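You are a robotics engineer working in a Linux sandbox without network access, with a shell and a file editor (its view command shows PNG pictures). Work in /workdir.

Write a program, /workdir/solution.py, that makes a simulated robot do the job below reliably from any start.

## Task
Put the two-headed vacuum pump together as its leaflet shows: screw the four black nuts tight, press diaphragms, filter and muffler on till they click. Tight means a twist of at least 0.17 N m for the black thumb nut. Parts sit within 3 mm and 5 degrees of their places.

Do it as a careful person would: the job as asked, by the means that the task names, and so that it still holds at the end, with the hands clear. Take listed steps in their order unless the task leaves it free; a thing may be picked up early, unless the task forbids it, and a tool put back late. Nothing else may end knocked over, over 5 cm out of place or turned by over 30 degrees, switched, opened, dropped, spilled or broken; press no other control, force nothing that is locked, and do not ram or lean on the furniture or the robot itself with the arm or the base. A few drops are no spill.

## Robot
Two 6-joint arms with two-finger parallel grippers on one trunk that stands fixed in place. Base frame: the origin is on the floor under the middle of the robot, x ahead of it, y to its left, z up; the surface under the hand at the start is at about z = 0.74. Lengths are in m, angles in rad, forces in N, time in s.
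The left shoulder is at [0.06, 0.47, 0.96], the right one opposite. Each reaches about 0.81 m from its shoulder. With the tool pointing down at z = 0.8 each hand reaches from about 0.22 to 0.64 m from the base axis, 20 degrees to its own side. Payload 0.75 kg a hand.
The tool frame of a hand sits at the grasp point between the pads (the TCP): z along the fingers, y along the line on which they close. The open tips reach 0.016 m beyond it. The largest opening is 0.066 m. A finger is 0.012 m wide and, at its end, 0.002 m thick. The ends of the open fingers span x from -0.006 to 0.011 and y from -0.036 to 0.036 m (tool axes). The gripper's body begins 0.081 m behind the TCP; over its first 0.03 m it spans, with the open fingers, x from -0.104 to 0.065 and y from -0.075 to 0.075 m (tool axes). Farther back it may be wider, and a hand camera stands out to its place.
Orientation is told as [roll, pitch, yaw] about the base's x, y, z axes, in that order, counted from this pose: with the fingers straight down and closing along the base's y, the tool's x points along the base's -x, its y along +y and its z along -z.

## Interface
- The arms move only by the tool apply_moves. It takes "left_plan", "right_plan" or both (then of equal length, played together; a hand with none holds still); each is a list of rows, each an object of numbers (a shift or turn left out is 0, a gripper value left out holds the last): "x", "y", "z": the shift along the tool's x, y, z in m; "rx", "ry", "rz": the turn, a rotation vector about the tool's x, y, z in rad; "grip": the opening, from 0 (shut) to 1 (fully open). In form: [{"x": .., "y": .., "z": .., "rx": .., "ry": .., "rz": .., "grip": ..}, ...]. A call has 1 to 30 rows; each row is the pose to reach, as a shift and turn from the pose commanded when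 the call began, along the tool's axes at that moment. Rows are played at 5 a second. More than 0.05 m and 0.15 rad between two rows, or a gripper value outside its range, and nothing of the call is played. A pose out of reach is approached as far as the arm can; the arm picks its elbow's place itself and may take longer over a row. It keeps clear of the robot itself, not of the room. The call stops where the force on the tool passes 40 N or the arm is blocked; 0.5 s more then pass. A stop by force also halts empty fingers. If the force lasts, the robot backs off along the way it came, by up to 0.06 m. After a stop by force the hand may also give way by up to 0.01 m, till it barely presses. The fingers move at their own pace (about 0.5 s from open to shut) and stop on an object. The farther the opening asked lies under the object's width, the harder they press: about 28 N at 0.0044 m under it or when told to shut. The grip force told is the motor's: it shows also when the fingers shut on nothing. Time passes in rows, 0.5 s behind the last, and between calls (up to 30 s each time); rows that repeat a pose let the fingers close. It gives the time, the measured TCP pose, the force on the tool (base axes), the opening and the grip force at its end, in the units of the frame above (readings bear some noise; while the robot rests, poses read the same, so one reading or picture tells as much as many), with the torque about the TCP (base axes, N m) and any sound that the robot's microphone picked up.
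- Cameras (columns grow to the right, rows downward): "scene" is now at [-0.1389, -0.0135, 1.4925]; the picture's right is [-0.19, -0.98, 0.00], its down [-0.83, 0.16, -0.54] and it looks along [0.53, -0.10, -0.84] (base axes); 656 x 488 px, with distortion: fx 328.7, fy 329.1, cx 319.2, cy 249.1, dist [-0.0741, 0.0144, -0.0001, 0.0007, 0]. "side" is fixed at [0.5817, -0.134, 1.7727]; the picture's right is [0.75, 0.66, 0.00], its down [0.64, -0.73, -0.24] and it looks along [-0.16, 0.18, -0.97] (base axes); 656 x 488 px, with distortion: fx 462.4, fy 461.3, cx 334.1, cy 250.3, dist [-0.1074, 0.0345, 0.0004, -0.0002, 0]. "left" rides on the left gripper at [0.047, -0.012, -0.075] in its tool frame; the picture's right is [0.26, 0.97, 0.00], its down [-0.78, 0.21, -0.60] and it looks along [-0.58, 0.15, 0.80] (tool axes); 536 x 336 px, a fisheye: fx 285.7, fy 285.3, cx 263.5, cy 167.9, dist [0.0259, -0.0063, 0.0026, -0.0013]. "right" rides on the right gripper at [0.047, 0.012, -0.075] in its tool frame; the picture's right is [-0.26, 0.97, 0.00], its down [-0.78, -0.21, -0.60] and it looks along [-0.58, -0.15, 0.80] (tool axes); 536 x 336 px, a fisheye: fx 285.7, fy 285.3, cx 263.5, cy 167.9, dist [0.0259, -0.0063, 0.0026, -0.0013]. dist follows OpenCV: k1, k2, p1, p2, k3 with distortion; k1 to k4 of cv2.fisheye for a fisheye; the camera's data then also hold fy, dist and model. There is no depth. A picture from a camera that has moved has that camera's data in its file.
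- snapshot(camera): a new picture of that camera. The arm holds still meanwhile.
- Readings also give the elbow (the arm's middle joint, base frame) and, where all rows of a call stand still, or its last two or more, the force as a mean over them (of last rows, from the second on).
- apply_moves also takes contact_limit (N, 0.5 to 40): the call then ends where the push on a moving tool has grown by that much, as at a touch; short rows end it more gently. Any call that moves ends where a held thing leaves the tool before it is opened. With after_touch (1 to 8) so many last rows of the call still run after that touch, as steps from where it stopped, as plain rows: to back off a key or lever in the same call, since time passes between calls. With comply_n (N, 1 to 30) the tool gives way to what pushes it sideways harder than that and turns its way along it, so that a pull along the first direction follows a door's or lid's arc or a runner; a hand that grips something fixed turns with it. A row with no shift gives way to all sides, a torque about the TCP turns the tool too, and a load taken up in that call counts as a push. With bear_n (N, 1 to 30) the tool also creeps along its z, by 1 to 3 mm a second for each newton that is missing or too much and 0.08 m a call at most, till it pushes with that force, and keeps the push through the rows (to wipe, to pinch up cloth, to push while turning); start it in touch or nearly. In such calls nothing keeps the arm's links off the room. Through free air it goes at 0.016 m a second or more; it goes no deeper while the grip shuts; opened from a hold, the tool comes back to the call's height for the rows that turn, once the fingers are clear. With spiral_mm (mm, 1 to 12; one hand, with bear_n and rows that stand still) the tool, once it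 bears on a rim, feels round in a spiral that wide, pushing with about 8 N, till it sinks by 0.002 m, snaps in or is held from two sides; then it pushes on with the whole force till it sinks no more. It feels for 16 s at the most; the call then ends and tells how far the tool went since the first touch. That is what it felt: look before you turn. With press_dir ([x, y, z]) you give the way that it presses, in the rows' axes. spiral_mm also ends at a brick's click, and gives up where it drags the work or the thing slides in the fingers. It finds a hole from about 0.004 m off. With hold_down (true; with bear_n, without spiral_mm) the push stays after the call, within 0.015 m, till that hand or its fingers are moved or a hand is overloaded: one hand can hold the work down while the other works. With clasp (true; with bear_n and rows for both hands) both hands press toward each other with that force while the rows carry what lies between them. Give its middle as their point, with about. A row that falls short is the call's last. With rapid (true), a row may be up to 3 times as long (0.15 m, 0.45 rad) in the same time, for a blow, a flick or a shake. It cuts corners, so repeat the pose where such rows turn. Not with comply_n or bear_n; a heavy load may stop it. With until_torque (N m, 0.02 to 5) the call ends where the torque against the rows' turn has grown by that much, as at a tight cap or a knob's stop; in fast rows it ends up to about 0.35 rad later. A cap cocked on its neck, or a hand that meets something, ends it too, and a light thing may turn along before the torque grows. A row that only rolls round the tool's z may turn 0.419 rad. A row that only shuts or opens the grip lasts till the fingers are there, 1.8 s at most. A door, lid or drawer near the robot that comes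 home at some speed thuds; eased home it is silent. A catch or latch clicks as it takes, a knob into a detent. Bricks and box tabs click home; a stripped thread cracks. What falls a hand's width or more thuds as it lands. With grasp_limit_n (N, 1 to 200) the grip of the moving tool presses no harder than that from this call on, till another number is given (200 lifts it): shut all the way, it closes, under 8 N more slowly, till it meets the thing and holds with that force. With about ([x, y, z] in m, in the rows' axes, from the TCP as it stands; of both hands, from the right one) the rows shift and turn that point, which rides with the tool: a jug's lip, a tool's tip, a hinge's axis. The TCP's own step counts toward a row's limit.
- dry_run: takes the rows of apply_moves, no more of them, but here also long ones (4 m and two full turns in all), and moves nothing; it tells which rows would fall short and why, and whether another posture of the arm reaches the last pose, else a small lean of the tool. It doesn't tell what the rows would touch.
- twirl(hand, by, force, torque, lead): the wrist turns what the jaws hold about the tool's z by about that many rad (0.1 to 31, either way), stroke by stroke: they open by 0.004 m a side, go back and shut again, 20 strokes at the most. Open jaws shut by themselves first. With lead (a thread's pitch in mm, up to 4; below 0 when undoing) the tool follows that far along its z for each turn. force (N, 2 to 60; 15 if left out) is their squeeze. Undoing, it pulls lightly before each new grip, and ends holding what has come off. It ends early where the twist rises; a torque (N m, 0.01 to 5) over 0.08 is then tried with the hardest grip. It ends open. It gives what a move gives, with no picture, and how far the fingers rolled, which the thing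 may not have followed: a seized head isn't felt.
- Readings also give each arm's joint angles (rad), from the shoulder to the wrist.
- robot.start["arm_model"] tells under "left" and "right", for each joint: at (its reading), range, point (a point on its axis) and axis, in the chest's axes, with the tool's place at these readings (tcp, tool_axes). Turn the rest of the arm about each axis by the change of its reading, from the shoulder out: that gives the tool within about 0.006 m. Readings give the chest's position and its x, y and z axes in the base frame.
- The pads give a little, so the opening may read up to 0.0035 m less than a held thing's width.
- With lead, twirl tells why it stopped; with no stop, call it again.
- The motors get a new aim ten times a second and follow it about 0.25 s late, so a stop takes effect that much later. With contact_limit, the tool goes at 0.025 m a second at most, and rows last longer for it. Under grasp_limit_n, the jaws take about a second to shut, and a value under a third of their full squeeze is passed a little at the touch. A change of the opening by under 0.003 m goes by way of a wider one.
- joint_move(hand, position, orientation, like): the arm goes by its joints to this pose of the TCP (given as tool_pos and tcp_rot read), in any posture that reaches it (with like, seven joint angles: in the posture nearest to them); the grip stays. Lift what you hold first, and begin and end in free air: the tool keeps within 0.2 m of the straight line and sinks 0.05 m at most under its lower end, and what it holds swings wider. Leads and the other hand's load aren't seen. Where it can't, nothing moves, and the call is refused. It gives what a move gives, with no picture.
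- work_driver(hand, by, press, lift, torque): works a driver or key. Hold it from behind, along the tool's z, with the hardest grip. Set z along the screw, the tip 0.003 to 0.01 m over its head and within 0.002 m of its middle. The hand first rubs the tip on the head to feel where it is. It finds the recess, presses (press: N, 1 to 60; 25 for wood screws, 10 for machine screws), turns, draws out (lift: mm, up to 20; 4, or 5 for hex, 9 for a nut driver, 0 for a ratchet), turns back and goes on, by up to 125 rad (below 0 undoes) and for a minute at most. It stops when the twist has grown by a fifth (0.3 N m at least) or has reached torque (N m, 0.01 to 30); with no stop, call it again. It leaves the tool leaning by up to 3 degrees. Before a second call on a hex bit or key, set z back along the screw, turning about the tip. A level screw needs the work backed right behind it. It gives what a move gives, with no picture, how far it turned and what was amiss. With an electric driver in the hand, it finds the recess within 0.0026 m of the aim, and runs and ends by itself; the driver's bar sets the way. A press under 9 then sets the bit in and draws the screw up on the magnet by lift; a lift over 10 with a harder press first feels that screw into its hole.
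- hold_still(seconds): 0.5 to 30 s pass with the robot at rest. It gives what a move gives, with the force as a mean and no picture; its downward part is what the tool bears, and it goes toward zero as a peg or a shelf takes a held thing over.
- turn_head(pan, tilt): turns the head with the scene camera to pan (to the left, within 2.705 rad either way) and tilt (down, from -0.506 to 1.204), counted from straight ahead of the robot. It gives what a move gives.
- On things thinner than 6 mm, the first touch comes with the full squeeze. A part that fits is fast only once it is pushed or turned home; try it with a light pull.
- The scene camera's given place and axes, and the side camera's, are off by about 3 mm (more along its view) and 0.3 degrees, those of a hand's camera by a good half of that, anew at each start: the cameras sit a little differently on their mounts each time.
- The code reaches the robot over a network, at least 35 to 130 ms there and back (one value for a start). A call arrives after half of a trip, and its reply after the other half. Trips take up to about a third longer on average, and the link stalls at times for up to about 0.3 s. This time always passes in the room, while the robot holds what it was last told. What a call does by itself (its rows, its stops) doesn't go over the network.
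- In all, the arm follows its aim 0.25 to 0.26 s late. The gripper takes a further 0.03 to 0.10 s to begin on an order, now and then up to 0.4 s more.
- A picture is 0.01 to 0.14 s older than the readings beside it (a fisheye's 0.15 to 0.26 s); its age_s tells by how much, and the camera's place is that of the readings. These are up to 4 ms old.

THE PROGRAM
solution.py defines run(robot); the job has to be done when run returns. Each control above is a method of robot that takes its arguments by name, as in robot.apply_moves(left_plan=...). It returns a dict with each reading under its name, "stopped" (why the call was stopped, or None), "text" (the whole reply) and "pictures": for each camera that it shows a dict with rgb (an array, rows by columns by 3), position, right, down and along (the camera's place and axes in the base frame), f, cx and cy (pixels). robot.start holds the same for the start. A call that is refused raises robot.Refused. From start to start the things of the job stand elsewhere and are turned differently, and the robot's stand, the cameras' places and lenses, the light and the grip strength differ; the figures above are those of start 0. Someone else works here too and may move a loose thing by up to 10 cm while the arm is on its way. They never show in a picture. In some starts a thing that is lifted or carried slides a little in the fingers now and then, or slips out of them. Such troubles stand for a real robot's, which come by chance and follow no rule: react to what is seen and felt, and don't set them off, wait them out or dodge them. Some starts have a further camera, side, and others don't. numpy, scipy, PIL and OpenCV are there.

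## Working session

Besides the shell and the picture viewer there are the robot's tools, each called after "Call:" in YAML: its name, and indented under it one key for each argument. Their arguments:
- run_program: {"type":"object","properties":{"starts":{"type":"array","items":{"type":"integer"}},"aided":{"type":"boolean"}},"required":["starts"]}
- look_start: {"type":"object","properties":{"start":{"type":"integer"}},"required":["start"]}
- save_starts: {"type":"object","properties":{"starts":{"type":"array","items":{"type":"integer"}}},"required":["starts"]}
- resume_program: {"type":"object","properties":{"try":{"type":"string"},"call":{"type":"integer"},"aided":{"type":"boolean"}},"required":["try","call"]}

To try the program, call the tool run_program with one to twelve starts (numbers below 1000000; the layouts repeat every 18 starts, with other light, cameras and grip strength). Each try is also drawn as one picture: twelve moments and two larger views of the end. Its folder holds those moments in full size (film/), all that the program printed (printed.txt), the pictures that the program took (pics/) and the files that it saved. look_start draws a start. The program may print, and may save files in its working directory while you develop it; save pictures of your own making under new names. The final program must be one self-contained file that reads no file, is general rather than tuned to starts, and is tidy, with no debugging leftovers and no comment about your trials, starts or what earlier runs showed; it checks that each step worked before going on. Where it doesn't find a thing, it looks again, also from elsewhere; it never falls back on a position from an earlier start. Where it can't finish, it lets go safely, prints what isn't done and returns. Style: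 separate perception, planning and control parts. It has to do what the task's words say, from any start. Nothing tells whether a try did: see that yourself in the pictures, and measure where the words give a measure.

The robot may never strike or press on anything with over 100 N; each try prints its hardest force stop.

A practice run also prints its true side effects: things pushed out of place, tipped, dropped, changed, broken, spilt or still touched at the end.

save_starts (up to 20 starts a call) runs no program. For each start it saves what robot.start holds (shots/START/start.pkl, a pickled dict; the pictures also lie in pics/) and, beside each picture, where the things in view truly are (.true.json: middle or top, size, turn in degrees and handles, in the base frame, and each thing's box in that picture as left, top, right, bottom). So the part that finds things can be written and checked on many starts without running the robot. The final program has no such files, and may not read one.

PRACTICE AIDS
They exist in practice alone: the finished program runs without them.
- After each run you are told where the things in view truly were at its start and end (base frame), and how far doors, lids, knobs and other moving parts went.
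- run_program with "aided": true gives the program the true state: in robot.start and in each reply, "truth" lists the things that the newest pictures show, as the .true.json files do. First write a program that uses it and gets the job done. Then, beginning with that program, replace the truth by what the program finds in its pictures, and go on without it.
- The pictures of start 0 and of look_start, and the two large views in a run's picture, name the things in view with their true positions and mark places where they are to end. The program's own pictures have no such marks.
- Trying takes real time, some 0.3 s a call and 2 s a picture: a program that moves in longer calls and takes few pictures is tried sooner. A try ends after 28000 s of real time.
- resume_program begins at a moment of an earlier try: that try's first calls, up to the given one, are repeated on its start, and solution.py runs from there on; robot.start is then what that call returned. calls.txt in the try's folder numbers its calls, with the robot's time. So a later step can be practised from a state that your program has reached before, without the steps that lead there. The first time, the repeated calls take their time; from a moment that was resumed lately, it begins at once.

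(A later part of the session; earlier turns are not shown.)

```bash
cd /workdir && cat src/e_planning.py
```

```text
# ======================================================================
# Planning
# ======================================================================

JOINTS = [0, 1, 3, 4, 5, 6]  # the third of an arm's seven readings stays at zero
WRIST_TO_TCP = 0.2
EASY_REACH = 0.575
DROOP, HOVER = 13 * MM, 20 * MM
HOOK_HEIGHT, HOOK_PITCH = 6 * MM, 0.12
RELAY_COST, STROKE_COST, HARD = 6.0, 5.0, 19.0
PAD, HEEL = np.array([4.0, 0.0, 14.0]) * MM, np.array([9.0, 0.0, 16.4]) * MM
TILTS = np.radians(np.r_[8:48:4, 48:61:3])


class ArmModel:
    """An arm's kinematics, and a running estimate of how far its tool truly lies from where it is read.

    That offset is taken as linear in errors of the joints, of the tool's mount and of the base, and in sag;
    a last term holds what is left, and fades as the hand moves on.
    """
    LEFTOVER = np.array([0.7 * MM] * 3 + [0.004] * 3)

    def __init__(self, start, side):
        model, chest = start["arm_model"][side], np.array(start["chest position"])
        self.zero, self.limits = np.array(model["at"])[JOINTS], np.array(model["range"])[JOINTS]
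        self.points, self.axes = np.array(model["point"])[JOINTS] + chest, unit(np.array(model["axis"])[JOINTS])
        self.home = Pose(model["tcp"] + chest, orthonormal(np.array(model["tool_axes"]).T))
        self.shoulder = self.points[1]
        sigma = np.r_[[0.04] * 6, [0.03] * 4, [3 * MM] * 3, [0.01] * 3, [8 * MM] * 3, [0.015] * 3, self.LEFTOVER]
        self.errors, self.doubt = np.zeros(len(sigma)), np.diag(sigma ** 2)
        for q in ([0.3, 0.8, 0.8, 0, 1.1, 0], [0.8, 0.5, 1.2, 0, 1.4, 0.7], [0.8, 0.9, 0.7, 0, 1.0, 0]):
            shift = self.terms(*self.forward(np.array(q)))[:3]
            gain = self.doubt @ shift.T @ np.linalg.inv(shift @ self.doubt @ shift.T + np.eye(3) * (12 * MM) ** 2)
            self.doubt -= gain @ shift @ self.doubt

    def forward(self, q):
        """The tool's pose as it would be read, and the Jacobian."""
        R, t, axes, points = np.eye(3), np.zeros(3), np.empty((6, 3)), np.empty((6, 3))
        for i, (axis, point) in enumerate(zip(self.axes, self.points)):
            axes[i], points[i] = R @ axis, R @ point + t
            R = R @ turn(axis * (q[i] - self.zero[i]))
            t = points[i] - R @ point
        pose = Pose(t, R) @ self.home
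        return pose, np.vstack([np.cross(axes, pose.p - points).T, axes.T])

    @staticmethod
    def terms(pose, jacobian):
        sag = jacobian[:, 1:5] * jacobian[2, 1:5] * [1, 1, 4, 4]
        return np.hstack([jacobian, sag, np.kron(np.eye(2), pose.R), np.eye(6), np.eye(6)])

    def offset(self, q):
        """The step from the read pose to the true one, and its covariance."""
        terms = self.terms(*self.forward(q))
        return terms @ self.errors, terms @ self.doubt @ terms.T

    def learn(self, q, offset, spread):
        """Takes over what a picture has told of the offset."""
        terms = self.terms(*self.forward(q))
        before = terms @ self.doubt @ terms.T
        gain = self.doubt @ terms.T @ np.linalg.inv(before)
        self.errors = self.errors + gain @ (offset - terms @ self.errors)
        self.doubt = self.doubt - gain @ (before - spread) @ gain.T

    def fade(self, travel):
        kept = np.r_[np.ones(len(self.errors) - 6), [np.exp(-travel / 0.12)] * 6]
        self.errors = self.errors * kept
        self.doubt = self.doubt * np.outer(kept, kept)
        self.doubt[-6:, -6:] += np.diag((1 - kept[-6:] ** 2) * self.LEFTOVER ** 2 + (0.12 * self.LEFTOVER) ** 2)

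    def heading(self, point):
        return np.arctan2(point[1] - self.shoulder[1], point[0] - self.shoulder[0])

    def stretch(self, pose):
        return np.linalg.norm(pose.p - WRIST_TO_TCP * pose.R[:, 2] - self.shoulder)

    def drawn_in(self, pose):
        """This pose, leant as far as it takes to bring it within reach."""
        excess = max(0.0, self.stretch(pose) - EASY_REACH - 0.008)
        return pose.swung(pose.p, unit(np.cross(pose.R[:, 2], pose.p - self.shoulder)) * excess / WRIST_TO_TCP)

    def passage(self, start, end, pitch):
        """The poses, about this far apart, that the tool passes as the joints swing from start to end; or None."""
        a, b = self.solve(start), self.solve(end)
        if a is None or b is None:
            return None
        count = int(max(span(start, end) / pitch, np.abs(b - a).max() / 0.08)) + 3
        return [self.forward(q)[0].moved(self.offset(q)[0]) for q in np.linspace(a, b, count)[1:-1]]

    def solve(self, target, guess=None, true=True):
        """The joint readings that put the tool at this pose (true, or as read) with elbow and wrist bent; or None."""
        if self.stretch(target) > 0.63:
            return None
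        if guess is None:
            swing = (self.heading(target.p) - self.heading(self.home.p)) * self.axes[0, 2]
            guess = [self.zero[0] + swing, 0.7, 1.0, 0.0, 1.1, 0.0]
        q = np.array(guess, float)
        for _ in range(25):
            pose, jacobian = self.forward(q)
            miss = (pose.moved(self.terms(pose, jacobian) @ self.errors) if true else pose).step_to(target)
            if np.abs(miss).max() < 2e-5:
                q[5] = wrap(q[5])
                return q if np.all((q > self.limits[:, 0]) & (q < self.limits[:, 1])) else None
            step = np.linalg.solve(jacobian.T @ jacobian + 1e-6 * np.eye(6), jacobian.T @ miss)
            q += step * min(1.0, 0.5 / np.abs(step).max())
            q[2], q[4] = max(q[2], 0.35), max(q[4], 0.1)
        return None

    def strain(self, target):
        """A cost for how awkward this pose is to the arm; infinite out of reach."""
        q = self.solve(target)
        if q is None:
            return np.inf
        stretch = self.stretch(self.forward(q)[0])
        excess = np.array([(stretch - EASY_REACH) / 0.01, (q[1] - self.limits[1, 1] + 0.08) / 0.03,
                           (abs(q[3]) - 1.1) / 0.25, (0.6 - q[4]) / 0.2])
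        return np.inf if excess.max() > 1.75 else np.sum(np.maximum(excess, 0) ** 2)


def box_points(x, y, z, pitch):
    """Points over the faces of a box (mm)."""
    cells = np.stack(np.meshgrid(*[np.linspace(a, b, int((b - a) / pitch) + 2) for a, b in (x, y, z)]), -1)
    cells = cells.reshape(-1, 3)
    return cells[np.any((cells == cells.min(0)) | (cells == cells.max(0)), 1)] * MM


def hull_points(shape, pitch):
    """Points over the faces of the box round a shape, this many mm apart."""
    return box_points(*zip(shape.low / MM, shape.high / MM), pitch)


def finger_points():
    """Points over one finger, in the tool's axes from its pad."""
    slices = []
    for back in np.r_[0:36:3, 36:97:6]:
        x = (max(-23, -1 - 0.34 * back), 9 + 0.25 * back if back < 50 else 28)
        slices.append(box_points(x, (0, min(28, 2.2 + 0.36 * back)), (16.4 - back, 16.4 - back), 4))
    return np.unique(np.vstack(slices), axis=0)


FINGER = finger_points()
HAND_BODY = np.vstack([box_points((-22, 22), (-75, 75), (-106, -81), 8), box_points((44, 66), (-24, 24), (-97, -77), 8),
                       box_points((-48, 22), (-22, 22), (-160, -106), 14),
                       box_points((-104, -60), (-22, 22), (-150, -105), 12),
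                       box_points((-30, 30), (-30, 30), (-240, -160), 20)])
TRUNK = Shape([box((-200, 215), (-700, 700), (0, 845), "black")])
ROBOT_BASE = Item(Kind("robot's base", TRUNK, 1, "dark", 0, 0), Pose())


def finger_pair(opening):
    finger = FINGER + [0, opening / 2, 0]
    return np.vstack([finger, finger * [1, -1, 1]])


def gaps(points, obstacles, reach):
    """The least distance of the points from each obstacle that they come within reach of."""
    found = []
    for item in obstacles + [ROBOT_BASE]:
        local = item.place.inv(points)
        near = np.all((local > item.shape.low - reach) & (local < item.shape.high + reach), 1)
        if near.any():
            found.append(item.shape.distance(local[near]).min())
    return found


def leeway(points, shift, obstacles, reach=0.02):
    """The least distance of the points from the obstacles while they are moved by shift, up to reach."""
    return min(gaps(np.vstack([points + share * shift for share in np.linspace(0, 1, 8)]), obstacles, reach) + [reach])


def crowding(tool, opening, obstacles):
    """A cost for how near the hand comes to other things; infinite where it would touch one."""
    fingers, body = finger_pair(opening), tool(HAND_BODY)
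    ends = fingers[:, 2] > 3 * MM
    spare = np.r_[np.array(gaps(tool(fingers[ends]), obstacles, 0.01)) - 0.8 * MM,
                  np.array(gaps(tool(fingers[~ends]), obstacles, 0.01)) - 2.5 * MM,
                  np.array(gaps(body, obstacles, 0.015) + [body[:, 2].min() - TABLE]) - 6 * MM]
    return np.inf if spare.min() < 0 else np.sum((np.maximum(0.0, 6 * MM - spare) / (3 * MM)) ** 2)


def grip_pose(hold, tilt, heading):
    """The tool's pose in the frame of a part that it holds, leaning by tilt and pointing along heading."""
    R = leaning((0, 0, 0), 0.0, tilt).R
    return level(hold.at, heading) @ Pose([-(R @ PAD)[0], 0, hold.tips - (R @ HEEL)[2]], R)


def backed_off(tool, distance):
    """The pose from which the hand comes to this one: above it and a little behind."""
    return tool.shifted(distance * unit(UP - tool.R[:, 2]))


def lean_cost(tilt, on_drive=False):
    """On the drive a steep lean costs more: the hand's camera then sees little of it."""
    return (tilt / 0.25) ** 2 + on_drive * (max(0.0, tilt - 0.7) / 0.045) ** 2


class Site:
    """A place at which an arm is to take a part up or put it down, with room to lift it by rise."""

    def __init__(self, model, pose, obstacles, rise=0.03):
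        self.model, self.pose, self.rise = model, pose, rise
        self.obstacles = [item for item in obstacles if np.linalg.norm(item.place.p - pose.p) < 0.35]
        self.known = {}

    def cost(self, tool, opening):
        """How awkward it is to stand at this pose with the fingers open, and to come and go."""
        lifted = tool.shifted(self.rise * UP)
        if max(self.model.stretch(tool), self.model.stretch(lifted)) > EASY_REACH + 0.04:
            return np.inf
        cost = 0.0
        for term in (lambda: self.model.strain(tool), lambda: crowding(tool, opening, self.obstacles),
                     lambda: self.model.strain(lifted),
                     lambda: crowding(backed_off(tool, 0.015), opening, self.obstacles)):
            if np.isfinite(cost):
                cost += term()
        return cost

    def options(self, hold, tilt):
        """The cost of each heading (in the part's frame) along which the hand can hold the part here."""
        if (hold, tilt) not in self.known:
            aside = wrap(hold.headings + self.pose.yaw - self.model.heading(self.pose.p))
            costs = {heading: 0.6 * angle ** 2 + self.cost(self.pose @ grip_pose(hold, tilt, heading), hold.opening)
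                     for heading, angle in zip(hold.headings, aside) if abs(angle) < 1.4 or len(aside) == 2}
            self.known[hold, tilt] = {heading: cost for heading, cost in costs.items() if np.isfinite(cost)}
        return self.known[hold, tilt]

    def effort(self, hold):
        """The least cost of holding the part here, the lean's included."""
        least = np.inf
        for tilt in TILTS:
            if lean_cost(tilt) < least - 1:
                least = min([least] + [lean_cost(tilt) + cost for cost in self.options(hold, tilt).values()])
        return least


class Transfer:
    """One carry of a part by one arm: the hold, the tool's pose in the part's frame, and where it is let go."""

    def __init__(self, cost, item, model, hold, grip, goal):
        self.cost, self.item, self.model, self.hold, self.grip = cost, item, model, hold, grip
        self.origin, self.goal = item.place, goal

    @property
    def is_relay(self):
        return self.goal.p[2] < TABLE + 0.01


def cheapest(plans):
    return min(filter(None, plans), key=lambda plan: plan.cost, default=None)


def plan_transfer(item, hold, source, goal):
    """The best way to carry a part from one site to another with this hold, or None."""
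    best = None
    sites = sorted((source, goal), key=lambda site: -len(site.known))
    for tilt in TILTS:
        least = lean_cost(tilt, goal.pose.p[2] > TABLE + 0.03) + 8 * (hold is not item.kind.holds[0])
        if best and best.cost < least + 1:
            break
        if all(site.options(hold, tilt) for site in sites):
            for take, take_cost in source.options(hold, tilt).items():
                for give, give_cost in goal.options(hold, tilt).items():
                    cost = least + take_cost + give_cost
                    if (give == take or not item.kind.period) and (not best or cost < best.cost):
                        best = Transfer(cost, item, source.model, hold, grip_pose(hold, tilt, take),
                                        goal.pose @ level((0, 0, 0), give - take))
    return best


class Sweep(Site):
    """A site from which the held part is drawn along by pull."""

    def __init__(self, model, pose, obstacles, pull):
        super().__init__(model, pose, obstacles, HOVER)
        self.pull = pull

    def cost(self, tool, opening):
        cost = super().cost(tool, opening)
        if np.isinf(cost):
            return cost
        way = [tool.shifted(share * self.pull) for share in (0.3, 0.6, 1.0)]
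        return cost + self.model.strain(way[-1]) + max(crowding(each, opening, self.obstacles) for each in way)


class Raking(Transfer):
    """A carry of the link pipe, whose far elbow is set down behind a part as a hook and draws it along by pull."""

    def __init__(self, carry, part, pull):
        super().__init__(carry.cost, carry.item, carry.model, carry.hold, carry.grip, carry.goal)
        self.part, self.pull, self.hook = part, pull, -carry.hold.at


def plan_raking(source, pipe, part, pull, obstacles):
    """The best way for the arm of this site to take the pipe up there and to draw a part along by pull, or None."""
    back = np.arange(0.01, 0.09, MM)[:, None] * -unit(pull)
    behind = back[np.argmax(part.shape.distance(back @ part.place.R + MM * UP) > 12 * MM)]
    hook, pull = part.place.p + behind + HOOK_HEIGHT * UP, pull + 0.015 * unit(pull)
    others, carries = [other for other in obstacles if other is not part], []
    for hold in BY_ELBOW:
        side = np.sign(hold.at[1])
        for heading in source.model.heading(hook) + np.radians(np.arange(-60, 61, 10)):
            pose = level(hook, heading + side * np.pi / 2) @ Pose(R=turn([side * HOOK_PITCH, 0, 0])) @ Pose(hold.at)
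            if leeway(pose(hull_points(pipe.shape, 5)), pull, others) > 3 * MM:
                carries.append(plan_transfer(pipe, hold, source, Sweep(source.model, pose, others, pull)))
    return cheapest(carries) and Raking(cheapest(carries), part, pull)


def likenesses(kind, pose):
    """The poses that are as good as this one to a part of this kind."""
    return [pose, pose @ level((0, 0, 0), np.pi)] if kind.period == np.pi else [pose]


def free_spots(bench, item, models, shunned=None):
    """Poses with room to lay a part down, away from the shunned part; the handiest for these arms first."""
    size = (item.shape.high - item.shape.low)[:2] / (2 * MM)
    outline = box_points((-size[0] - 12, size[0] + 12), (-size[1] - 12, size[1] + 12), (0, 0), 12)
    places = np.pad(grid((0.165, 0.015), (0.32, 0.02)), ((0, 0), (0, 1))) + [0.445, 0.0, TABLE]
    if shunned:
        places = places[np.linalg.norm(places - shunned.place.p, axis=1) > 0.2]
    far = sum(np.maximum(0, np.linalg.norm((places - model.shoulder)[:, :2], axis=1) - 0.55) ** 2 for model in models)
    handiness = far / 0.04 ** 2 + np.linalg.norm(places - item.place.p, axis=1) / 0.15
    spots = []
    for yaw in (np.radians([0, -25, 25, -50, 50, -75, 75]) if item.kind.period else [0.0]):
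        points = places[:, None] + level((0, 0, 0), yaw)(outline)
        room = np.min([other.shape.distance(other.place.inv(points + height * UP)).min(1)
                       - 0.03 * (other is bench.drive) for other in bench.others(item)
                       for height in (5 * MM, other.kind.mark)], 0)
        cost = handiness + np.maximum(0, 0.02 - room) / 0.005 + 2 * yaw ** 2
        spots += [(cost[i], level(places[i], yaw)) for i in np.flatnonzero((room > 0) & bench.on_mat(points))]
    return [pose for _, pose in sorted(spots, key=lambda spot: spot[0])]


def elbow_room(drive_pose, place, shoulder):
    """How far the drive keeps, on average, from the last stretch of a hand's way to a place."""
    lane = place + np.linspace(0, 0.06, 7)[:, None] * unit((shoulder - place) * LEVEL) + 0.02 * UP
    return DRIVE.shape.distance(drive_pose.inv(lane)).mean()


class Errand:
    """The ways in which the arms can bring a loose part to a seat."""

    def __init__(self, bench, item, seat, models):
        self.bench, self.item, self.models, self.obstacles = bench, item, models, bench.others(item)
        self.sources = [Site(model, item.place, self.obstacles) for model in models]
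        self.goals = [Site(model, pose, self.obstacles, seat.mouth + HOVER - 6 * MM)
                      for model in models for pose in likenesses(item.kind, bench.drive.pose @ seat.pose)]

    def direct(self):
        """The carry straight to the seat, or None."""
        return cheapest(plan_transfer(self.item, self.item.kind.holds[0], source, goal)
                        for source in self.sources for goal in self.goals if source.model is goal.model)

    def relay(self, shunned=None):
        """The carry to a spot on the mat from which the part can go on; its cost counts both carries."""
        item, main, relays = self.item, self.item.kind.holds[0], []
        takers = [(source, hold) for source in self.sources for hold in item.kind.holds if source.effort(hold) < np.inf]
        goals = sorted([goal for goal in self.goals if goal.effort(main) < np.inf], key=lambda goal: goal.effort(main))
        if not takers or not goals:
            return None
        taker = min(takers, key=lambda pair: pair[0].effort(pair[1]))[0]
        for spot in free_spots(self.bench, item, {taker.model, goals[0].model}, shunned)[:80]:
            second = cheapest(plan_transfer(item, main, Site(goal.model, spot, self.obstacles), goal) for goal in goals)
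            first = second and cheapest(plan_transfer(item, hold, source, Site(source.model, pose, self.obstacles))
                                        for source, hold in takers for pose in likenesses(item.kind, spot))
            if first:
                first.cost += second.cost + RELAY_COST
                relays.append(first)
            if len(relays) == 5:
                break
        return cheapest(relays)

    def effort(self, obstacles):
        """How hard the part would be to take up among these obstacles."""
        return min(Site(source.model, source.pose, obstacles).effort(hold)
                   for source in self.sources for hold in self.item.kind.holds)

    def drive_shift(self):
        """Where the drive would leave the most room beside the part, without touching another."""
        drive, place = self.bench.drive, self.item.place.p
        shoulder = min((model.shoulder for model in self.models), key=lambda p: np.linalg.norm(p - place))
        foot = box_points(*zip(drive.shape.low[:2] / MM, drive.shape.high[:2] / MM), (3, 3), 8)
        best, best_worth = drive.pose, -np.inf
        for shift in grid((0.04, 0.005), (0.04, 0.005)):
            pose = self.bench.origin.shifted([*shift, 0])
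            if np.hypot(*shift) < 0.041 and shift[0] <= 0:
                room = np.clip(gaps(pose(foot), self.bench.loose(), 0.04) + [0.04], 0, 0.04)
                worth = elbow_room(pose, place, shoulder) + 0.5 * shift[0] - 0.3 * np.sum(0.04 - room)
                if room.min() > 4 * MM and worth > best_worth:
                    best, best_worth = pose, worth
        return best

    def raking(self):
        """The raking that brings a part from beyond the hands' reach to where they have room; or None."""
        bench, item, pulls = self.bench, self.item, []
        pipe = next((other for other in bench.loose([PIPE]) if other is not item), None)
        points = item.place(hull_points(item.shape, 8))
        for pull in np.pad(grid((0.06, 0.015), (0.14, 0.02)), ((0, 0), (0, 1))) if pipe else ():
            room, place = leeway(points + 0.3 * pull, 0.7 * pull, self.obstacles), item.place.p + pull
            for model in self.models if room > 3 * MM and np.linalg.norm(pull) > 0.03 else ():
                beyond = max(0.0, np.linalg.norm((place - model.shoulder) * LEVEL) - 0.68)
                worth = min(elbow_room(bench.drive.pose, place, model.shoulder), 0.05) - beyond + 0.5 * room
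                pulls.append((worth - 0.1 * np.linalg.norm(pull), model, pull))
        sources = {model: Site(model, pipe.place, bench.others(pipe)) for model in self.models if pipe}
        plans = (plan_raking(sources[model], pipe, item, pull, bench.others(pipe))
                 for _, model, pull in sorted(pulls, key=lambda each: -each[0])[:16])
        return next(filter(None, plans), None)

    def shifting(self):
        """The slide of the drive that makes room beside the part, or None."""
        drive, loose, goal = self.bench.drive, self.bench.loose(), self.drive_shift()
        return cheapest(plan_transfer(drive, hold, Site(model, drive.pose, loose), Site(model, goal, loose))
                        for model in self.models for hold in BY_BLOCK if span(drive.pose, goal) > 8 * MM)

    def clearing(self):
        """The carry of a neighbour, or the slide of the drive, that makes the part easier to take up; or None."""
        bench, drive = self.bench, self.bench.drive
        gains = {other: self.effort([each for each in self.obstacles if each is not other]) for other in bench.loose()
                 if 0 < np.linalg.norm(other.place.p - self.item.place.p) < 0.17}
        gains[drive] = self.effort([each for each in self.obstacles if drive not in each.lineage]
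                                   + [Item(DRIVE, self.drive_shift())])
        other = min(gains, key=gains.get)
        if gains[other] >= self.effort(self.obstacles) - RELAY_COST:
            return None
        if other is drive:
            return self.shifting()
        return Errand(bench, other, nearest_seat(bench, other), self.models).relay(self.item)


def nearest_seat(bench, item):
    return min((seat for seat in SEATS if seat.kind is item.kind),
               key=lambda seat: np.linalg.norm(bench.drive.pose(seat.pose.p) - item.place.p))


def plan_fetch(bench, item, seat, models, detour=False):
    """The next carry that helps a loose part to its seat: there, to a handier spot, or of something in its way."""
    errand = Errand(bench, item, seat, models)
    plan = (detour and errand.relay()) or errand.direct()
    if not plan or plan.cost > 2 * RELAY_COST:
        plan = cheapest([plan, errand.relay()])
    if not plan or (plan.cost > HARD and errand.effort(errand.obstacles) > 0.8 * HARD):
        plan = errand.clearing() or plan
    return plan or errand.raking() or errand.shifting()


def plan_push(bench, item, touch, models):
    """The best way to set the closed fingertips on a spot of a fitted part, or None."""
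    sites = [Site(model, level(item.place.p, item.place.yaw), bench.others(item), 0.015) for model in models]
    return cheapest(plan_transfer(item, touch, site, site) for site in sites)


class Strokes:
    """How an arm turns a nut: leaning by tilt, it swings clockwise from the heading first to the heading last."""

    def __init__(self, model, tilt, first, last):
        self.model, self.grip, self.first, self.last = model, grip_pose(NUT.holds[0], tilt, 0.0), first, last
        self.width = first - last
        self.cost = 2.5 * tilt - self.width

    def needed(self, height):
        """How many strokes surely bring a nut down by this height; each may lose turn as the pads find its flats."""
        return int(2 * np.pi * height / PITCH / max(self.width - 0.33, self.width / 2)) + 1

    def tool_at(self, nut, heading):
        return level(nut.place.p, heading) @ self.grip


def plan_strokes(bench, nut, seat, models):
    """The widest and most upright strokes with which a hand can turn this nut all the way down, or None."""
    hold, headings, plans = NUT.holds[0], np.radians(np.arange(-72, 73, 4)), []
    for model in models:
        pose = level(bench.drive.pose(seat.pose.p), model.heading(nut.place.p))
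        site = Site(model, pose, bench.others(nut), THREAD)
        for tilt in TILTS[:9]:
            tools = [pose @ grip_pose(hold, tilt, heading) for heading in headings]
            easy = np.r_[False, [site.cost(tool, hold.opening) < STROKE_COST for tool in tools], False]
            plans += [Strokes(model, tilt, pose.yaw + headings[high - 1], pose.yaw + headings[low])
                      for low, high in np.flatnonzero(np.diff(easy)).reshape(-1, 2) if high - low > 5]
    return cheapest(plans)


def plan_route(model, start, end, opening, load, obstacles):
    """The poses over start and over end between which the hand can swing by its joints, as low as there is room.

    load is the part that it carries, or None. Room is kept below, since the arm sags and a load may slide.
    """
    points = np.vstack([finger_pair(opening), HAND_BODY])[::2]
    if load:
        points = np.vstack([points, load.pose(hull_points(load.shape, 5))])

    def raised(tool, height):
        rise = max(0.0, height - tool(points)[:, 2].min())
        return model.drawn_in(tool.shifted(rise * UP - 0.25 * rise * unit(tool.R[:, 2] * LEVEL)))

    def room(tool):
        return min(gaps(np.vstack([tool(points), tool(points) - DROOP * UP]), obstacles, 8 * MM) + [8 * MM])

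    margin = np.clip(min(room(start), room(end)) - MM, 3 * MM, 6 * MM)
    for height in TABLE + np.arange(0.025 if load else 0.055, 0.17, 0.01):
        way = raised(start, height), raised(end, height)
        passage = model.passage(*way, 8 * MM)
        if passage and all(tool(points)[:, 2].min() > TABLE + 0.02 and room(tool) > margin for tool in passage):
            break
    return way
```

```bash
cd /workdir && cat src/f_control.py src/g_handling.py
```

```text
# ======================================================================
# Control: one arm
# ======================================================================

FULL_OPENING = 0.066
ROW_TIME = 0.2
STIFFNESS = np.array([90.0, 170.0, 350.0, 20.0, 50.0, 15.0])  # N m per rad that a joint trails its order


def eased(rows):
    """Shares of a move, row by row, with a soft start and end."""
    s = np.arange(1, rows + 1) / rows
    return s * s * (3 - 2 * s)


class Arm:
    """Moves one arm. Its joints stick and sag, so each is told to go farther by the lag that it shows.

    q: the joints as read. order: as last told, of which push is meant to press. adrift: that order is uncertain.
    twist: the torque that the hand bears about the upright, the joints' friction included.
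    """

    def __init__(self, robot, side):
        self.robot, self.side = robot, side
        self.model = ArmModel(robot.start, side)
        self.tool, self.reading = Body(Pose()), None
        self.trim, self.push, self.burden, self.sounds = np.zeros((2, 6)), np.zeros(6), 0.0, ""
        self.take_in(robot.start)
        self.first_picture, self.camera = robot.start["pictures"][side], None
        self.mount = self.reading.inv @ camera_pose(self.first_picture)
        self.order, self.adrift = self.q + self.lag(self.q).mean(0), True

    def take_in(self, reply):
        """Updates what is known of the arm from a reply; the tool's position refines the coarser joint readings."""
        value = {name: reply[f"{self.side}_{name}"] for name in
                 ("tool_pos", "tcp_rot", "joint angles", "grip_width", "wrist_torque")}
        reading = Pose(value["tool_pos"], Rotation.from_euler("xyz", value["tcp_rot"]).as_matrix() @ TOOL_DOWN)
        q = np.array(value["joint angles"])[JOINTS]
        pose, jacobian = self.model.forward(q)
        weight = np.repeat([3.0 / MM, 1.0], 3)
        slope = jacobian * weight[:, None]
        self.q = q + np.linalg.solve(slope.T @ slope + np.eye(6), slope.T @ (pose.step_to(reading) * weight))
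        if self.reading is not None:
            self.model.fade(span(self.reading, reading))
        self.reading, self.opening, self.stopped = reading, value["grip_width"], reply.get("stopped")
        self.sounds += "".join(line for line in reply.get("text", "").splitlines() if line.startswith("heard"))
        self.twist = value["wrist_torque"][2]
        self.tool.pose = reading.moved(self.model.offset(self.q)[0])

    def lag(self, q):
        """By how much the order leads each joint as it turns down (first row) and up (second row)."""
        rise = self.model.forward(q)[1][2]
        lever, sag = abs(rise[1]), rise * self.burden / STIFFNESS
        return self.trim + sag + 1e-3 * np.array([[-2.0, -17 - 54 * lever, -14.0, -2.0, -3.0, -2.0],
                                                  [2.3, 5 - 17 * lever, -1.0, 2.5, 2.0, 2.0]])

    def play(self, orders, opening=None, **options):
        """Sends joint orders as tool moves, with one opening for all or one each. Returns whether all were played."""
        rows, grips = [self.order], [None]
        longest = 3.0 if options.get("rapid") else 1.0
        for order, grip in zip(orders, np.broadcast_to(opening, len(orders))):
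            step = self.model.forward(rows[-1])[0].step_to(self.model.forward(order)[0])
            count = int(max(np.linalg.norm(step[:3]) / 0.045, np.linalg.norm(step[3:]) / 0.13) / longest) + 1
            rows += list(np.linspace(rows[-1], order, count + 1)[1:])
            grips += [grip] * count
        poses = [self.model.forward(q)[0] for q in rows]
        for first in range(0, len(rows) - 1, 30):
            plan = []
            for pose, grip in zip(poses[first + 1:first + 31], grips[first + 1:]):
                local = poses[first].inv @ pose
                plan.append(dict(zip(("x", "y", "z", "rx", "ry", "rz"), np.r_[local.p, turn_vector(local.R)].tolist())))
                if grip is not None:
                    plan[-1]["grip"] = float(np.clip(grip / FULL_OPENING, 0, 1))
            try:
                self.take_in(self.robot.apply_moves(**{self.side + "_plan": plan}, **options))
            except self.robot.Refused as refusal:
                raise Trouble(f"a move was refused ({refusal})") from refusal
            self.order = rows[first + len(plan)]
            if self.stopped or np.abs(self.order - self.q).max() > 0.3:
                self.order, self.push, self.adrift = self.q + np.clip(0, *self.lag(self.q)), np.zeros(6), True
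                return False
        return True

    def follow(self, path, free=True, lead_in=0, rest=0, push=None, **options):
        """Takes the joints along a path of readings; with push, they are told to go farther by so much.

        free: nothing is touched, so the miss tells of the lag. lead_in: rows that first take up the joints' slack.
        rest: rows that stand still at the end.
        """
        low, high = self.lag(self.q)
        share = np.clip((self.order - self.push - self.q - low) / (high - low), 0, 1)
        orders, before = [], self.q
        if lead_in:
            share = np.clip(share + (path[len(path) // 3] - before) / 0.7e-3, 0, 1)
            orders = [before + low + share * (high - low) + self.push] * lead_in
        if np.ndim(push) < 2:
            push = np.linspace(self.push, np.zeros(6) if push is None else push, len(path) + 1)[1:]
        for q, self.push in zip(path, push):
            share = np.clip(share + (q - before) / 0.7e-3, 0, 1)
            low, high = self.lag(q)
            orders.append(q + low + share * (high - low) + self.push)
            before = q
        done = self.play(orders + orders[-1:] * rest, **options)
        if done and free and not self.adrift:
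            driven = np.array([share == 0, share == 1])
            self.trim += np.clip(path[-1] - self.q, -0.01, 0.01) * (0.11 * driven.any(0) + 0.05 * driven)
        return done

    def joints_for(self, pose, near=None):
        q = self.model.solve(pose, near)
        if q is None:
            raise Trouble("a pose is out of reach")
        return q

    def glide(self, target, speed=0.08, **options):
        """Moves the tool along a straight line to a true pose."""
        start, goal = self.model.forward(self.q)[0], self.joints_for(target, self.q)
        step = start.step_to(self.model.forward(goal)[0])
        path = [self.q]
        for s in eased(int(span(self.tool.pose, target) / (speed * ROW_TIME)) + 1):
            q = self.model.solve(start.moved(s * step), path[-1], true=False)
            path.append(self.q + s * (goal - self.q) if q is None else q)
        return self.follow(path[1:], **options)

    def trace(self, poses, **options):
        """Moves the tool through these true poses, one a row."""
        path = [self.q]
        for pose in poses:
            path.append(self.joints_for(pose, path[-1]))
        return self.follow(path[1:], **options)

    def swing(self, target, **options):
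        """Moves by the joints, through free air."""
        goal = self.joints_for(target)
        rows = max(np.linalg.norm(target.p - self.tool.pose.p) / 0.028, np.abs(goal - self.q).max() / 0.14)
        done = self.follow([self.q + s * (goal - self.q) for s in eased(int(rows) + 2)], free=False, **options)
        return done and self.arrive(target)

    def fly(self, target, speed, **options):
        """Moves along a straight line, through free air."""
        return self.glide(target, speed, **options) and self.arrive(target)

    def arrive(self, target):
        """Ends a move through free air. A hand that is far off has lost track of its orders, and is anchored anew."""
        if self.adrift or np.linalg.norm(self.tool.pose.p - target.p) > 7 * MM:
            self.anchor(self.joints_for(target))
        return np.linalg.norm(self.tool.pose.p - target.p) < 0.03

    def anchor(self, q):
        """Gives the arm an absolute order, so that it is known again what the next rows start from."""
        order, self.adrift = q + self.lag(q).mean(0), True
        pose = self.model.forward(order)[0]
        angles = Rotation.from_matrix(pose.R @ TOOL_DOWN).as_euler("xyz")
        try:
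            self.take_in(self.robot.joint_move(hand=self.side, position=pose.p.tolist(), orientation=angles.tolist(),
                                               like=np.insert(order, 2, 0.0).tolist()))
        except self.robot.Refused:
            return
        self.order, self.push, self.adrift = order, np.zeros(6), False

    def jacobian(self, focus):
        """How the tool shifts at the point focus (in its own frame), and how it turns, with each joint."""
        jacobian = self.model.forward(self.q)[1]
        jacobian[:3] += np.cross(jacobian[3:].T, self.tool.pose.R @ focus).T
        return jacobian

    def miss(self, target, focus):
        """The step that would bring the tool to the target, taken at the point focus (in the tool's frame)."""
        return np.r_[target(focus) - self.tool.pose(focus), self.tool.pose.step_to(target)[3:]]

    def settle(self, target, tolerance, focus=PAD, tries=3):
        """Corrects the pose in small steps, by the light joints where they can do it."""
        for _ in range(tries):
            miss = self.miss(target, focus)
            if np.all(np.abs(miss) < tolerance):
                return True
            slope = self.jacobian(focus) / tolerance[:, None]
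            for free in ([0, 3, 4, 5], [0, 1, 3, 4, 5], range(6)):
                step = np.zeros(6)
                step[free] = np.linalg.solve(slope[:, free].T @ slope[:, free] + np.eye(len(free)) / 0.03 ** 2,
                                             slope[:, free].T @ (miss / tolerance))
                if np.abs(miss / tolerance - slope @ step).max() < 0.6:
                    break
            if not self.follow([self.q + step], rest=1):
                break
        return bool(np.all(np.abs(self.miss(target, focus)) < tolerance))

    def yielding(self, force):
        """How much farther the joints must be told to go for the fingertips to press with this force."""
        return self.jacobian(PAD)[:3].T @ force / STIFFNESS

    def press(self, force, rows=3):
        """Bears down with this force where the tool stands."""
        self.follow([self.q] * rows, free=False, rest=1, push=self.yielding(-force * UP))

    def feel_round(self, focus, centre, reach):
        """Keeps the push and rubs the point focus to and fro over a level patch round centre, by the lighter joints."""
        outward = level((0, 0, 0), self.model.heading(self.tool.pose.p))
        rows = np.arange(1, 29)
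        along = np.sin(rows * np.pi / 2) * np.minimum(1, np.minimum(rows, 29 - rows) / 3)
        across = 1.5 * np.sin(rows * np.pi / 14)
        light = np.linalg.pinv(self.jacobian(focus)[:3] * [1, 0, 1, 0.5, 1, 0]) * np.array([[1, 0, 1, 0.5, 1, 0]]).T
        patch = outward(reach * np.column_stack([along, across, 0 * rows])) + (centre - self.tool.pose(focus)) * LEVEL
        self.follow(self.q + patch @ light.T, free=False, rest=1, push=self.push)

    @property
    def clicked(self):
        """Whether a catch was heard to take, and not to let go since."""
        return self.sounds.rfind("snap") > self.sounds.rfind("pop")

    @property
    def empty(self):
        """Whether fingers that were told to shut have lost what they held."""
        return self.opening < 4 * MM or "left the tool" in (self.stopped or "")

    def grip(self, opening, **options):
        self.play([self.order], opening, **options)

    def view(self):
        """A new picture from the hand. The first one, taken with open fingers, also tells how the camera sits."""
        picture = self.robot.snapshot(camera=self.side)["pictures"][self.side]
        if self.camera is None:
            self.mount = find_mount([self.first_picture, picture], self.mount, self.opening)
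            self.camera = Camera(picture, self.mount, self.tool)
        fingers = finger_mask(Lens(picture), self.mount, self.opening, picture["rgb"].shape[:2], 4)
        return View(picture, self.camera, fingers)

    def slack(self):
        return np.linalg.cholesky(self.model.offset(self.q)[1])

    def learn(self):
        """Keeps what the last fit has told of the tool's true pose."""
        self.model.learn(self.q, self.reading.step_to(self.tool.pose), self.tool.spread)


# ======================================================================
# Control: looking, carrying and laying down
# ======================================================================

# By how much the tool may miss a pose: three shifts and three turns.
POISED = np.array([2 * MM, 2 * MM, 4 * MM, 0.04, 0.04, 0.04])
ROUGH = np.array([1.5 * MM, 1.5 * MM, 1.5 * MM, 0.03, 0.03, 0.03])
CENTRED = np.array([0.7 * MM, 0.7 * MM, 1.5 * MM, 0.03, 0.03, 0.03])
FINE = np.array([0.6 * MM, 0.6 * MM, 2.0 * MM, 0.025, 0.025, 0.01])

HEAD_PLAY = np.array([10 * MM] * 3 + [0.015] * 3)

# Steps from which a poorly seen part is sought anew: one in the fingers, one on the drive, one on the mat.
SLIDES = np.outer([0, -3, -6, -9, -12, -16, 3], np.eye(6)[2]) * MM
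LIFTS = np.outer([0, 3, 6, 10, 15, 20], np.eye(6)[2]) * MM
NUDGES = np.vstack([np.outer([0, 4, -4, 9, -9, 15, -15], np.eye(6)[0]), np.outer([4, -4, 8, -8], np.eye(6)[1])]) * MM


class Handler:
    """Looks, gets about, and takes parts up and puts them down, with one arm at a time."""

    def __init__(self, robot):
        self.robot, self.bench = robot, Bench()
        self.arms = [Arm(robot, side) for side in ("left", "right")]
        self.models = [arm.model for arm in self.arms]
        self.busy, self.scene = None, None

    def look(self, arm, searches=NARROW, sweep=0.0, at=None):
        """Takes a picture from the hand and updates all that it shows; the part at is sought more widely."""
        view = arm.view()
        if sweep:
            sweep_aim(view, self.bench.items, arm.tool, sweep)
        self.bench.track(view, arm.tool, arm.slack(), searches)
        arm.learn()
        if self.bench.astray:
            self.bench.seek_drive(view, 0.03, 0.15)
        if at and at.support < 0.7:
            nudges = NUDGES @ np.kron(np.eye(2), at.place.R.T)
            refit(view, self.bench.items, at, SLIDES if at.parent is arm.tool else LIFTS if at.parent else nudges)
        self.bench.review(view)
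        return view

    def overlook(self):
        """Looks over the whole bench from the head, with both arms out of the way."""
        self.use(None)
        picture = self.robot.snapshot(camera="scene")["pictures"]["scene"]
        self.scene = self.scene or Camera(picture, camera_pose(picture))
        view = View(picture, self.scene)
        if self.bench.drive:
            self.bench.track(view, self.scene, np.diag(HEAD_PLAY), NARROW)
            if self.bench.astray:
                self.bench.seek_drive(view, 0.1, 0.4)
        self.bench.review(view)
        self.bench.map_ground(view)

    def get_ready(self):
        """Clears the head's view, finds the parts and learns both hands' true places."""
        for arm in self.arms:
            self.park(arm)
        for pan, tilt in ((0.0, 0.85), (0.2, 0.95), (-0.2, 0.75)):
            self.robot.turn_head(pan=pan, tilt=tilt)
            self.robot.hold_still(seconds=0.5)
            self.scene = None
            self.overlook()
            if self.bench.drive:
                break
        else:
            raise Trouble("the pump drive is not to be seen")
        for arm in reversed(self.arms):
            self.calibrate(arm)

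    def calibrate(self, arm):
        """Looks at the drive from three sides, which tells how far the hand lies from where it is read."""
        self.use(arm)
        centre = self.bench.drive.pose.p
        for back, height, swing, tilt, sweep in ((0.17, 0.2, 0.0, 0.1, 0.12), (0.11, 0.16, -0.5, 0.4, 0.04),
                                                 (0.11, 0.16, 0.5, 0.4, 0.04)):
            heading = arm.model.heading(centre) + swing
            self.travel(arm, leaning(level(centre, heading)([-back, 0, height]), heading, tilt))
            self.look(arm, WIDE, sweep)

    def find(self, kind):
        """The loose parts of this kind; where none is known, looks again from the head and from both hands."""
        if not self.bench.loose([kind]):
            self.overlook()
        for arm, side in zip(self.arms, (1, -1)):
            for x, y, heading, tilt in ((0.45, 0.2, -0.3, 0.1), (0.3, 0.12, -0.5, -0.1), (0.5, 0.18, -1.0, 0.5)):
                if not self.bench.loose([kind]):
                    self.use(arm)
                    self.travel(arm, leaning([x, side * y, TABLE + 0.2], side * heading, tilt))
                    self.look(arm, WIDE)
        return self.bench.loose([kind])

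    def load(self, arm):
        return next((item for item in self.bench.items if item.parent is arm.tool), None)

    def travel(self, arm, target, opening=None):
        """Up, across and down to a pose."""
        load = self.load(arm)
        rise, over = plan_route(arm.model, arm.tool.pose, target, max(arm.opening, opening or 0), load,
                                self.bench.others(load))
        direct = span(over, target) <= 3 * MM
        if not ((span(arm.tool.pose, rise) <= 3 * MM or arm.fly(rise, 0.12, free=False))
                and arm.swing(over, opening=opening, rest=int(direct)) and (direct or arm.fly(target, 0.1, rest=1))):
            self.check_grip(arm)
            raise Trouble("the hand was stopped on its way")

    def park(self, arm):
        if arm.tool.pose.p[2] < TABLE + 0.16:
            arm.glide(backed_off(arm.tool.pose, TABLE + 0.17 - arm.tool.pose.p[2]), 0.12, free=False)
        arm.swing(Pose([0.3, np.sign(arm.model.shoulder[1]) * 0.34, TABLE + 0.26], TOOL_DOWN), opening=FULL_OPENING)

    def use(self, arm):
        """Makes way for this arm, or for none."""
        if self.busy not in (arm, None):
            self.park(self.busy)
        self.busy = arm

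    def arm_for(self, plan):
        self.use(self.arms[self.models.index(plan.model)])
        return self.busy

    def check_place(self, arm, item, expected, searches=NARROW):
        """Looks whether a part is still where the hand is going for it."""
        like = Likeness(self.look(arm, searches, at=item), item, self.bench.items)
        belied = (item.edges > 20 and item.support < 0.35) or (like.seen > 0.4 and like.inside < 0.5)
        if belied and item in self.bench.loose():
            self.bench.items.remove(item)
        if item not in self.bench.items or span(expected, item.place) > 0.02:
            raise Trouble(f"the {item.kind.name} is no longer where it was")

    def close_in(self, arm, item, grip, opening):
        """Brings the open fingers round a part."""
        expected = item.place
        self.travel(arm, backed_off(expected @ grip, 0.04), opening)
        self.check_place(arm, item, expected, WIDE)
        arm.glide(backed_off(item.place @ grip, 0.014), 0.05, rest=1)
        self.check_place(arm, item, expected)
        arm.settle(backed_off(item.place @ grip, 0.014), POISED, tries=2)
        arm.glide((item.place @ grip).shifted(2 * MM * UP), 0.04, lead_in=1)
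        arm.settle(item.place @ grip, ROUGH)
        self.check_place(arm, item, expected)
        arm.settle(item.place @ grip, CENTRED, tries=2)

    def take(self, arm, plan):
        """Grips a part, and checks its width between the pads."""
        item = plan.item
        self.close_in(arm, item, plan.grip, plan.hold.opening)
        arm.grip(0.0)
        if abs(arm.opening + MM - plan.hold.width) > 3.5 * MM:
            raise Trouble(f"the fingers did not close on the {item.kind.name}")
        item.attach(arm.tool, HELD)
        arm.burden = item.kind.weight
        item.pose = item.pose.shifted([0, -item.pose(plan.hold.at)[1], 0])

    def check_grip(self, arm):
        load = self.load(arm)
        if load and arm.empty:
            self.bench.items.remove(load)
            arm.burden = 0.0
            raise Trouble(f"the {load.kind.name} slipped out of the fingers")

    def check_load(self, arm, plan, searches=NARROW):
        """Looks whether the part is still in the fingers, and how it sits there."""
        self.check_grip(arm)
        self.look(arm, searches, at=plan.item)

    def let_go(self, arm, plan, parent, play, push=0.0):
        arm.burden = 0.0
        arm.press(push, 2)
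        arm.grip(plan.hold.opening)
        plan.item.attach(parent, play)

    def back_off(self, arm, item):
        arm.glide(backed_off(arm.tool.pose, 0.04), 0.07, free=False, lead_in=1, rest=1)
        return self.look(arm, at=item)

    def lay_down(self, arm, plan, goal):
        """Sets the held part on the mat and draws the hand back."""
        item = plan.item
        self.travel(arm, goal.shifted(0.015 * UP) @ item.pose.inv)
        self.check_load(arm, plan, WIDE)
        arm.glide(goal.shifted(-2 * MM * UP) @ item.pose.inv, 0.04, free=False, lead_in=1, rest=1)
        if goal is not plan.origin and item.place.p[2] > TABLE + 9 * MM:
            raise Trouble(f"something lies where the {item.kind.name} was to go")
        self.let_go(arm, plan, None, LYING)
        item.pose = level([*item.pose.p[:2], TABLE], item.pose.yaw)
        self.back_off(arm, item)

    def rake(self, arm, plan):
        """Draws a part along with the far elbow of the held pipe, and lays the pipe back."""
        pipe, part, expected = plan.item, plan.part, plan.part.place

        def tool_at(shift):
            return plan.goal.shifted(part.place.p - expected.p + shift) @ pipe.pose.inv

        self.travel(arm, tool_at(HOVER * UP))
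        self.check_load(arm, plan)
        self.check_place(arm, part, expected, WIDE)
        arm.settle(tool_at(HOVER * UP), POISED, pipe.pose(plan.hook))
        arm.glide(tool_at(0.0), 0.03, lead_in=1)
        arm.settle(tool_at(0.0), ROUGH, pipe.pose(plan.hook))
        end = tool_at(plan.pull)
        self.bench.items.remove(part)
        arm.glide(end, 0.03, free=False, lead_in=1)
        arm.glide(end.shifted(0.03 * UP - 0.005 * unit(plan.pull)), 0.05, lead_in=1, rest=1)
        self.check_load(arm, plan)
        self.lay_down(arm, plan, plan.origin)

    def shift_drive(self, arm, plan):
        """Slides the drive over the mat."""
        drive = plan.item
        self.take(arm, plan)
        for _ in range(3):
            left = (plan.goal.p - drive.place.p) * LEVEL
            if np.linalg.norm(left) > 4 * MM:
                arm.glide(arm.tool.pose.shifted(left), 0.03, free=False, lead_in=1, rest=1,
                          push=arm.yielding(8 * unit(left)))
        self.let_go(arm, plan, None, GUESSED)
        drive.pose = level([*drive.pose.p[:2], TABLE], drive.pose.yaw)
        self.back_off(arm, drive)
        drive.play = STANDING

    def free_hand(self, plan):
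        """After a step that failed: puts back what the hand holds, and draws it away."""
        arm = self.busy
        for _ in range(3):
            try:
                if self.load(arm):
                    return self.lay_down(arm, plan, plan.origin)
                arm.grip(max(arm.opening, plan.hold.opening))
                return self.back_off(arm, None)
            except Trouble as trouble:
                print(f"While letting go: {trouble}.")
        raise Trouble("the hand cannot be freed")
```

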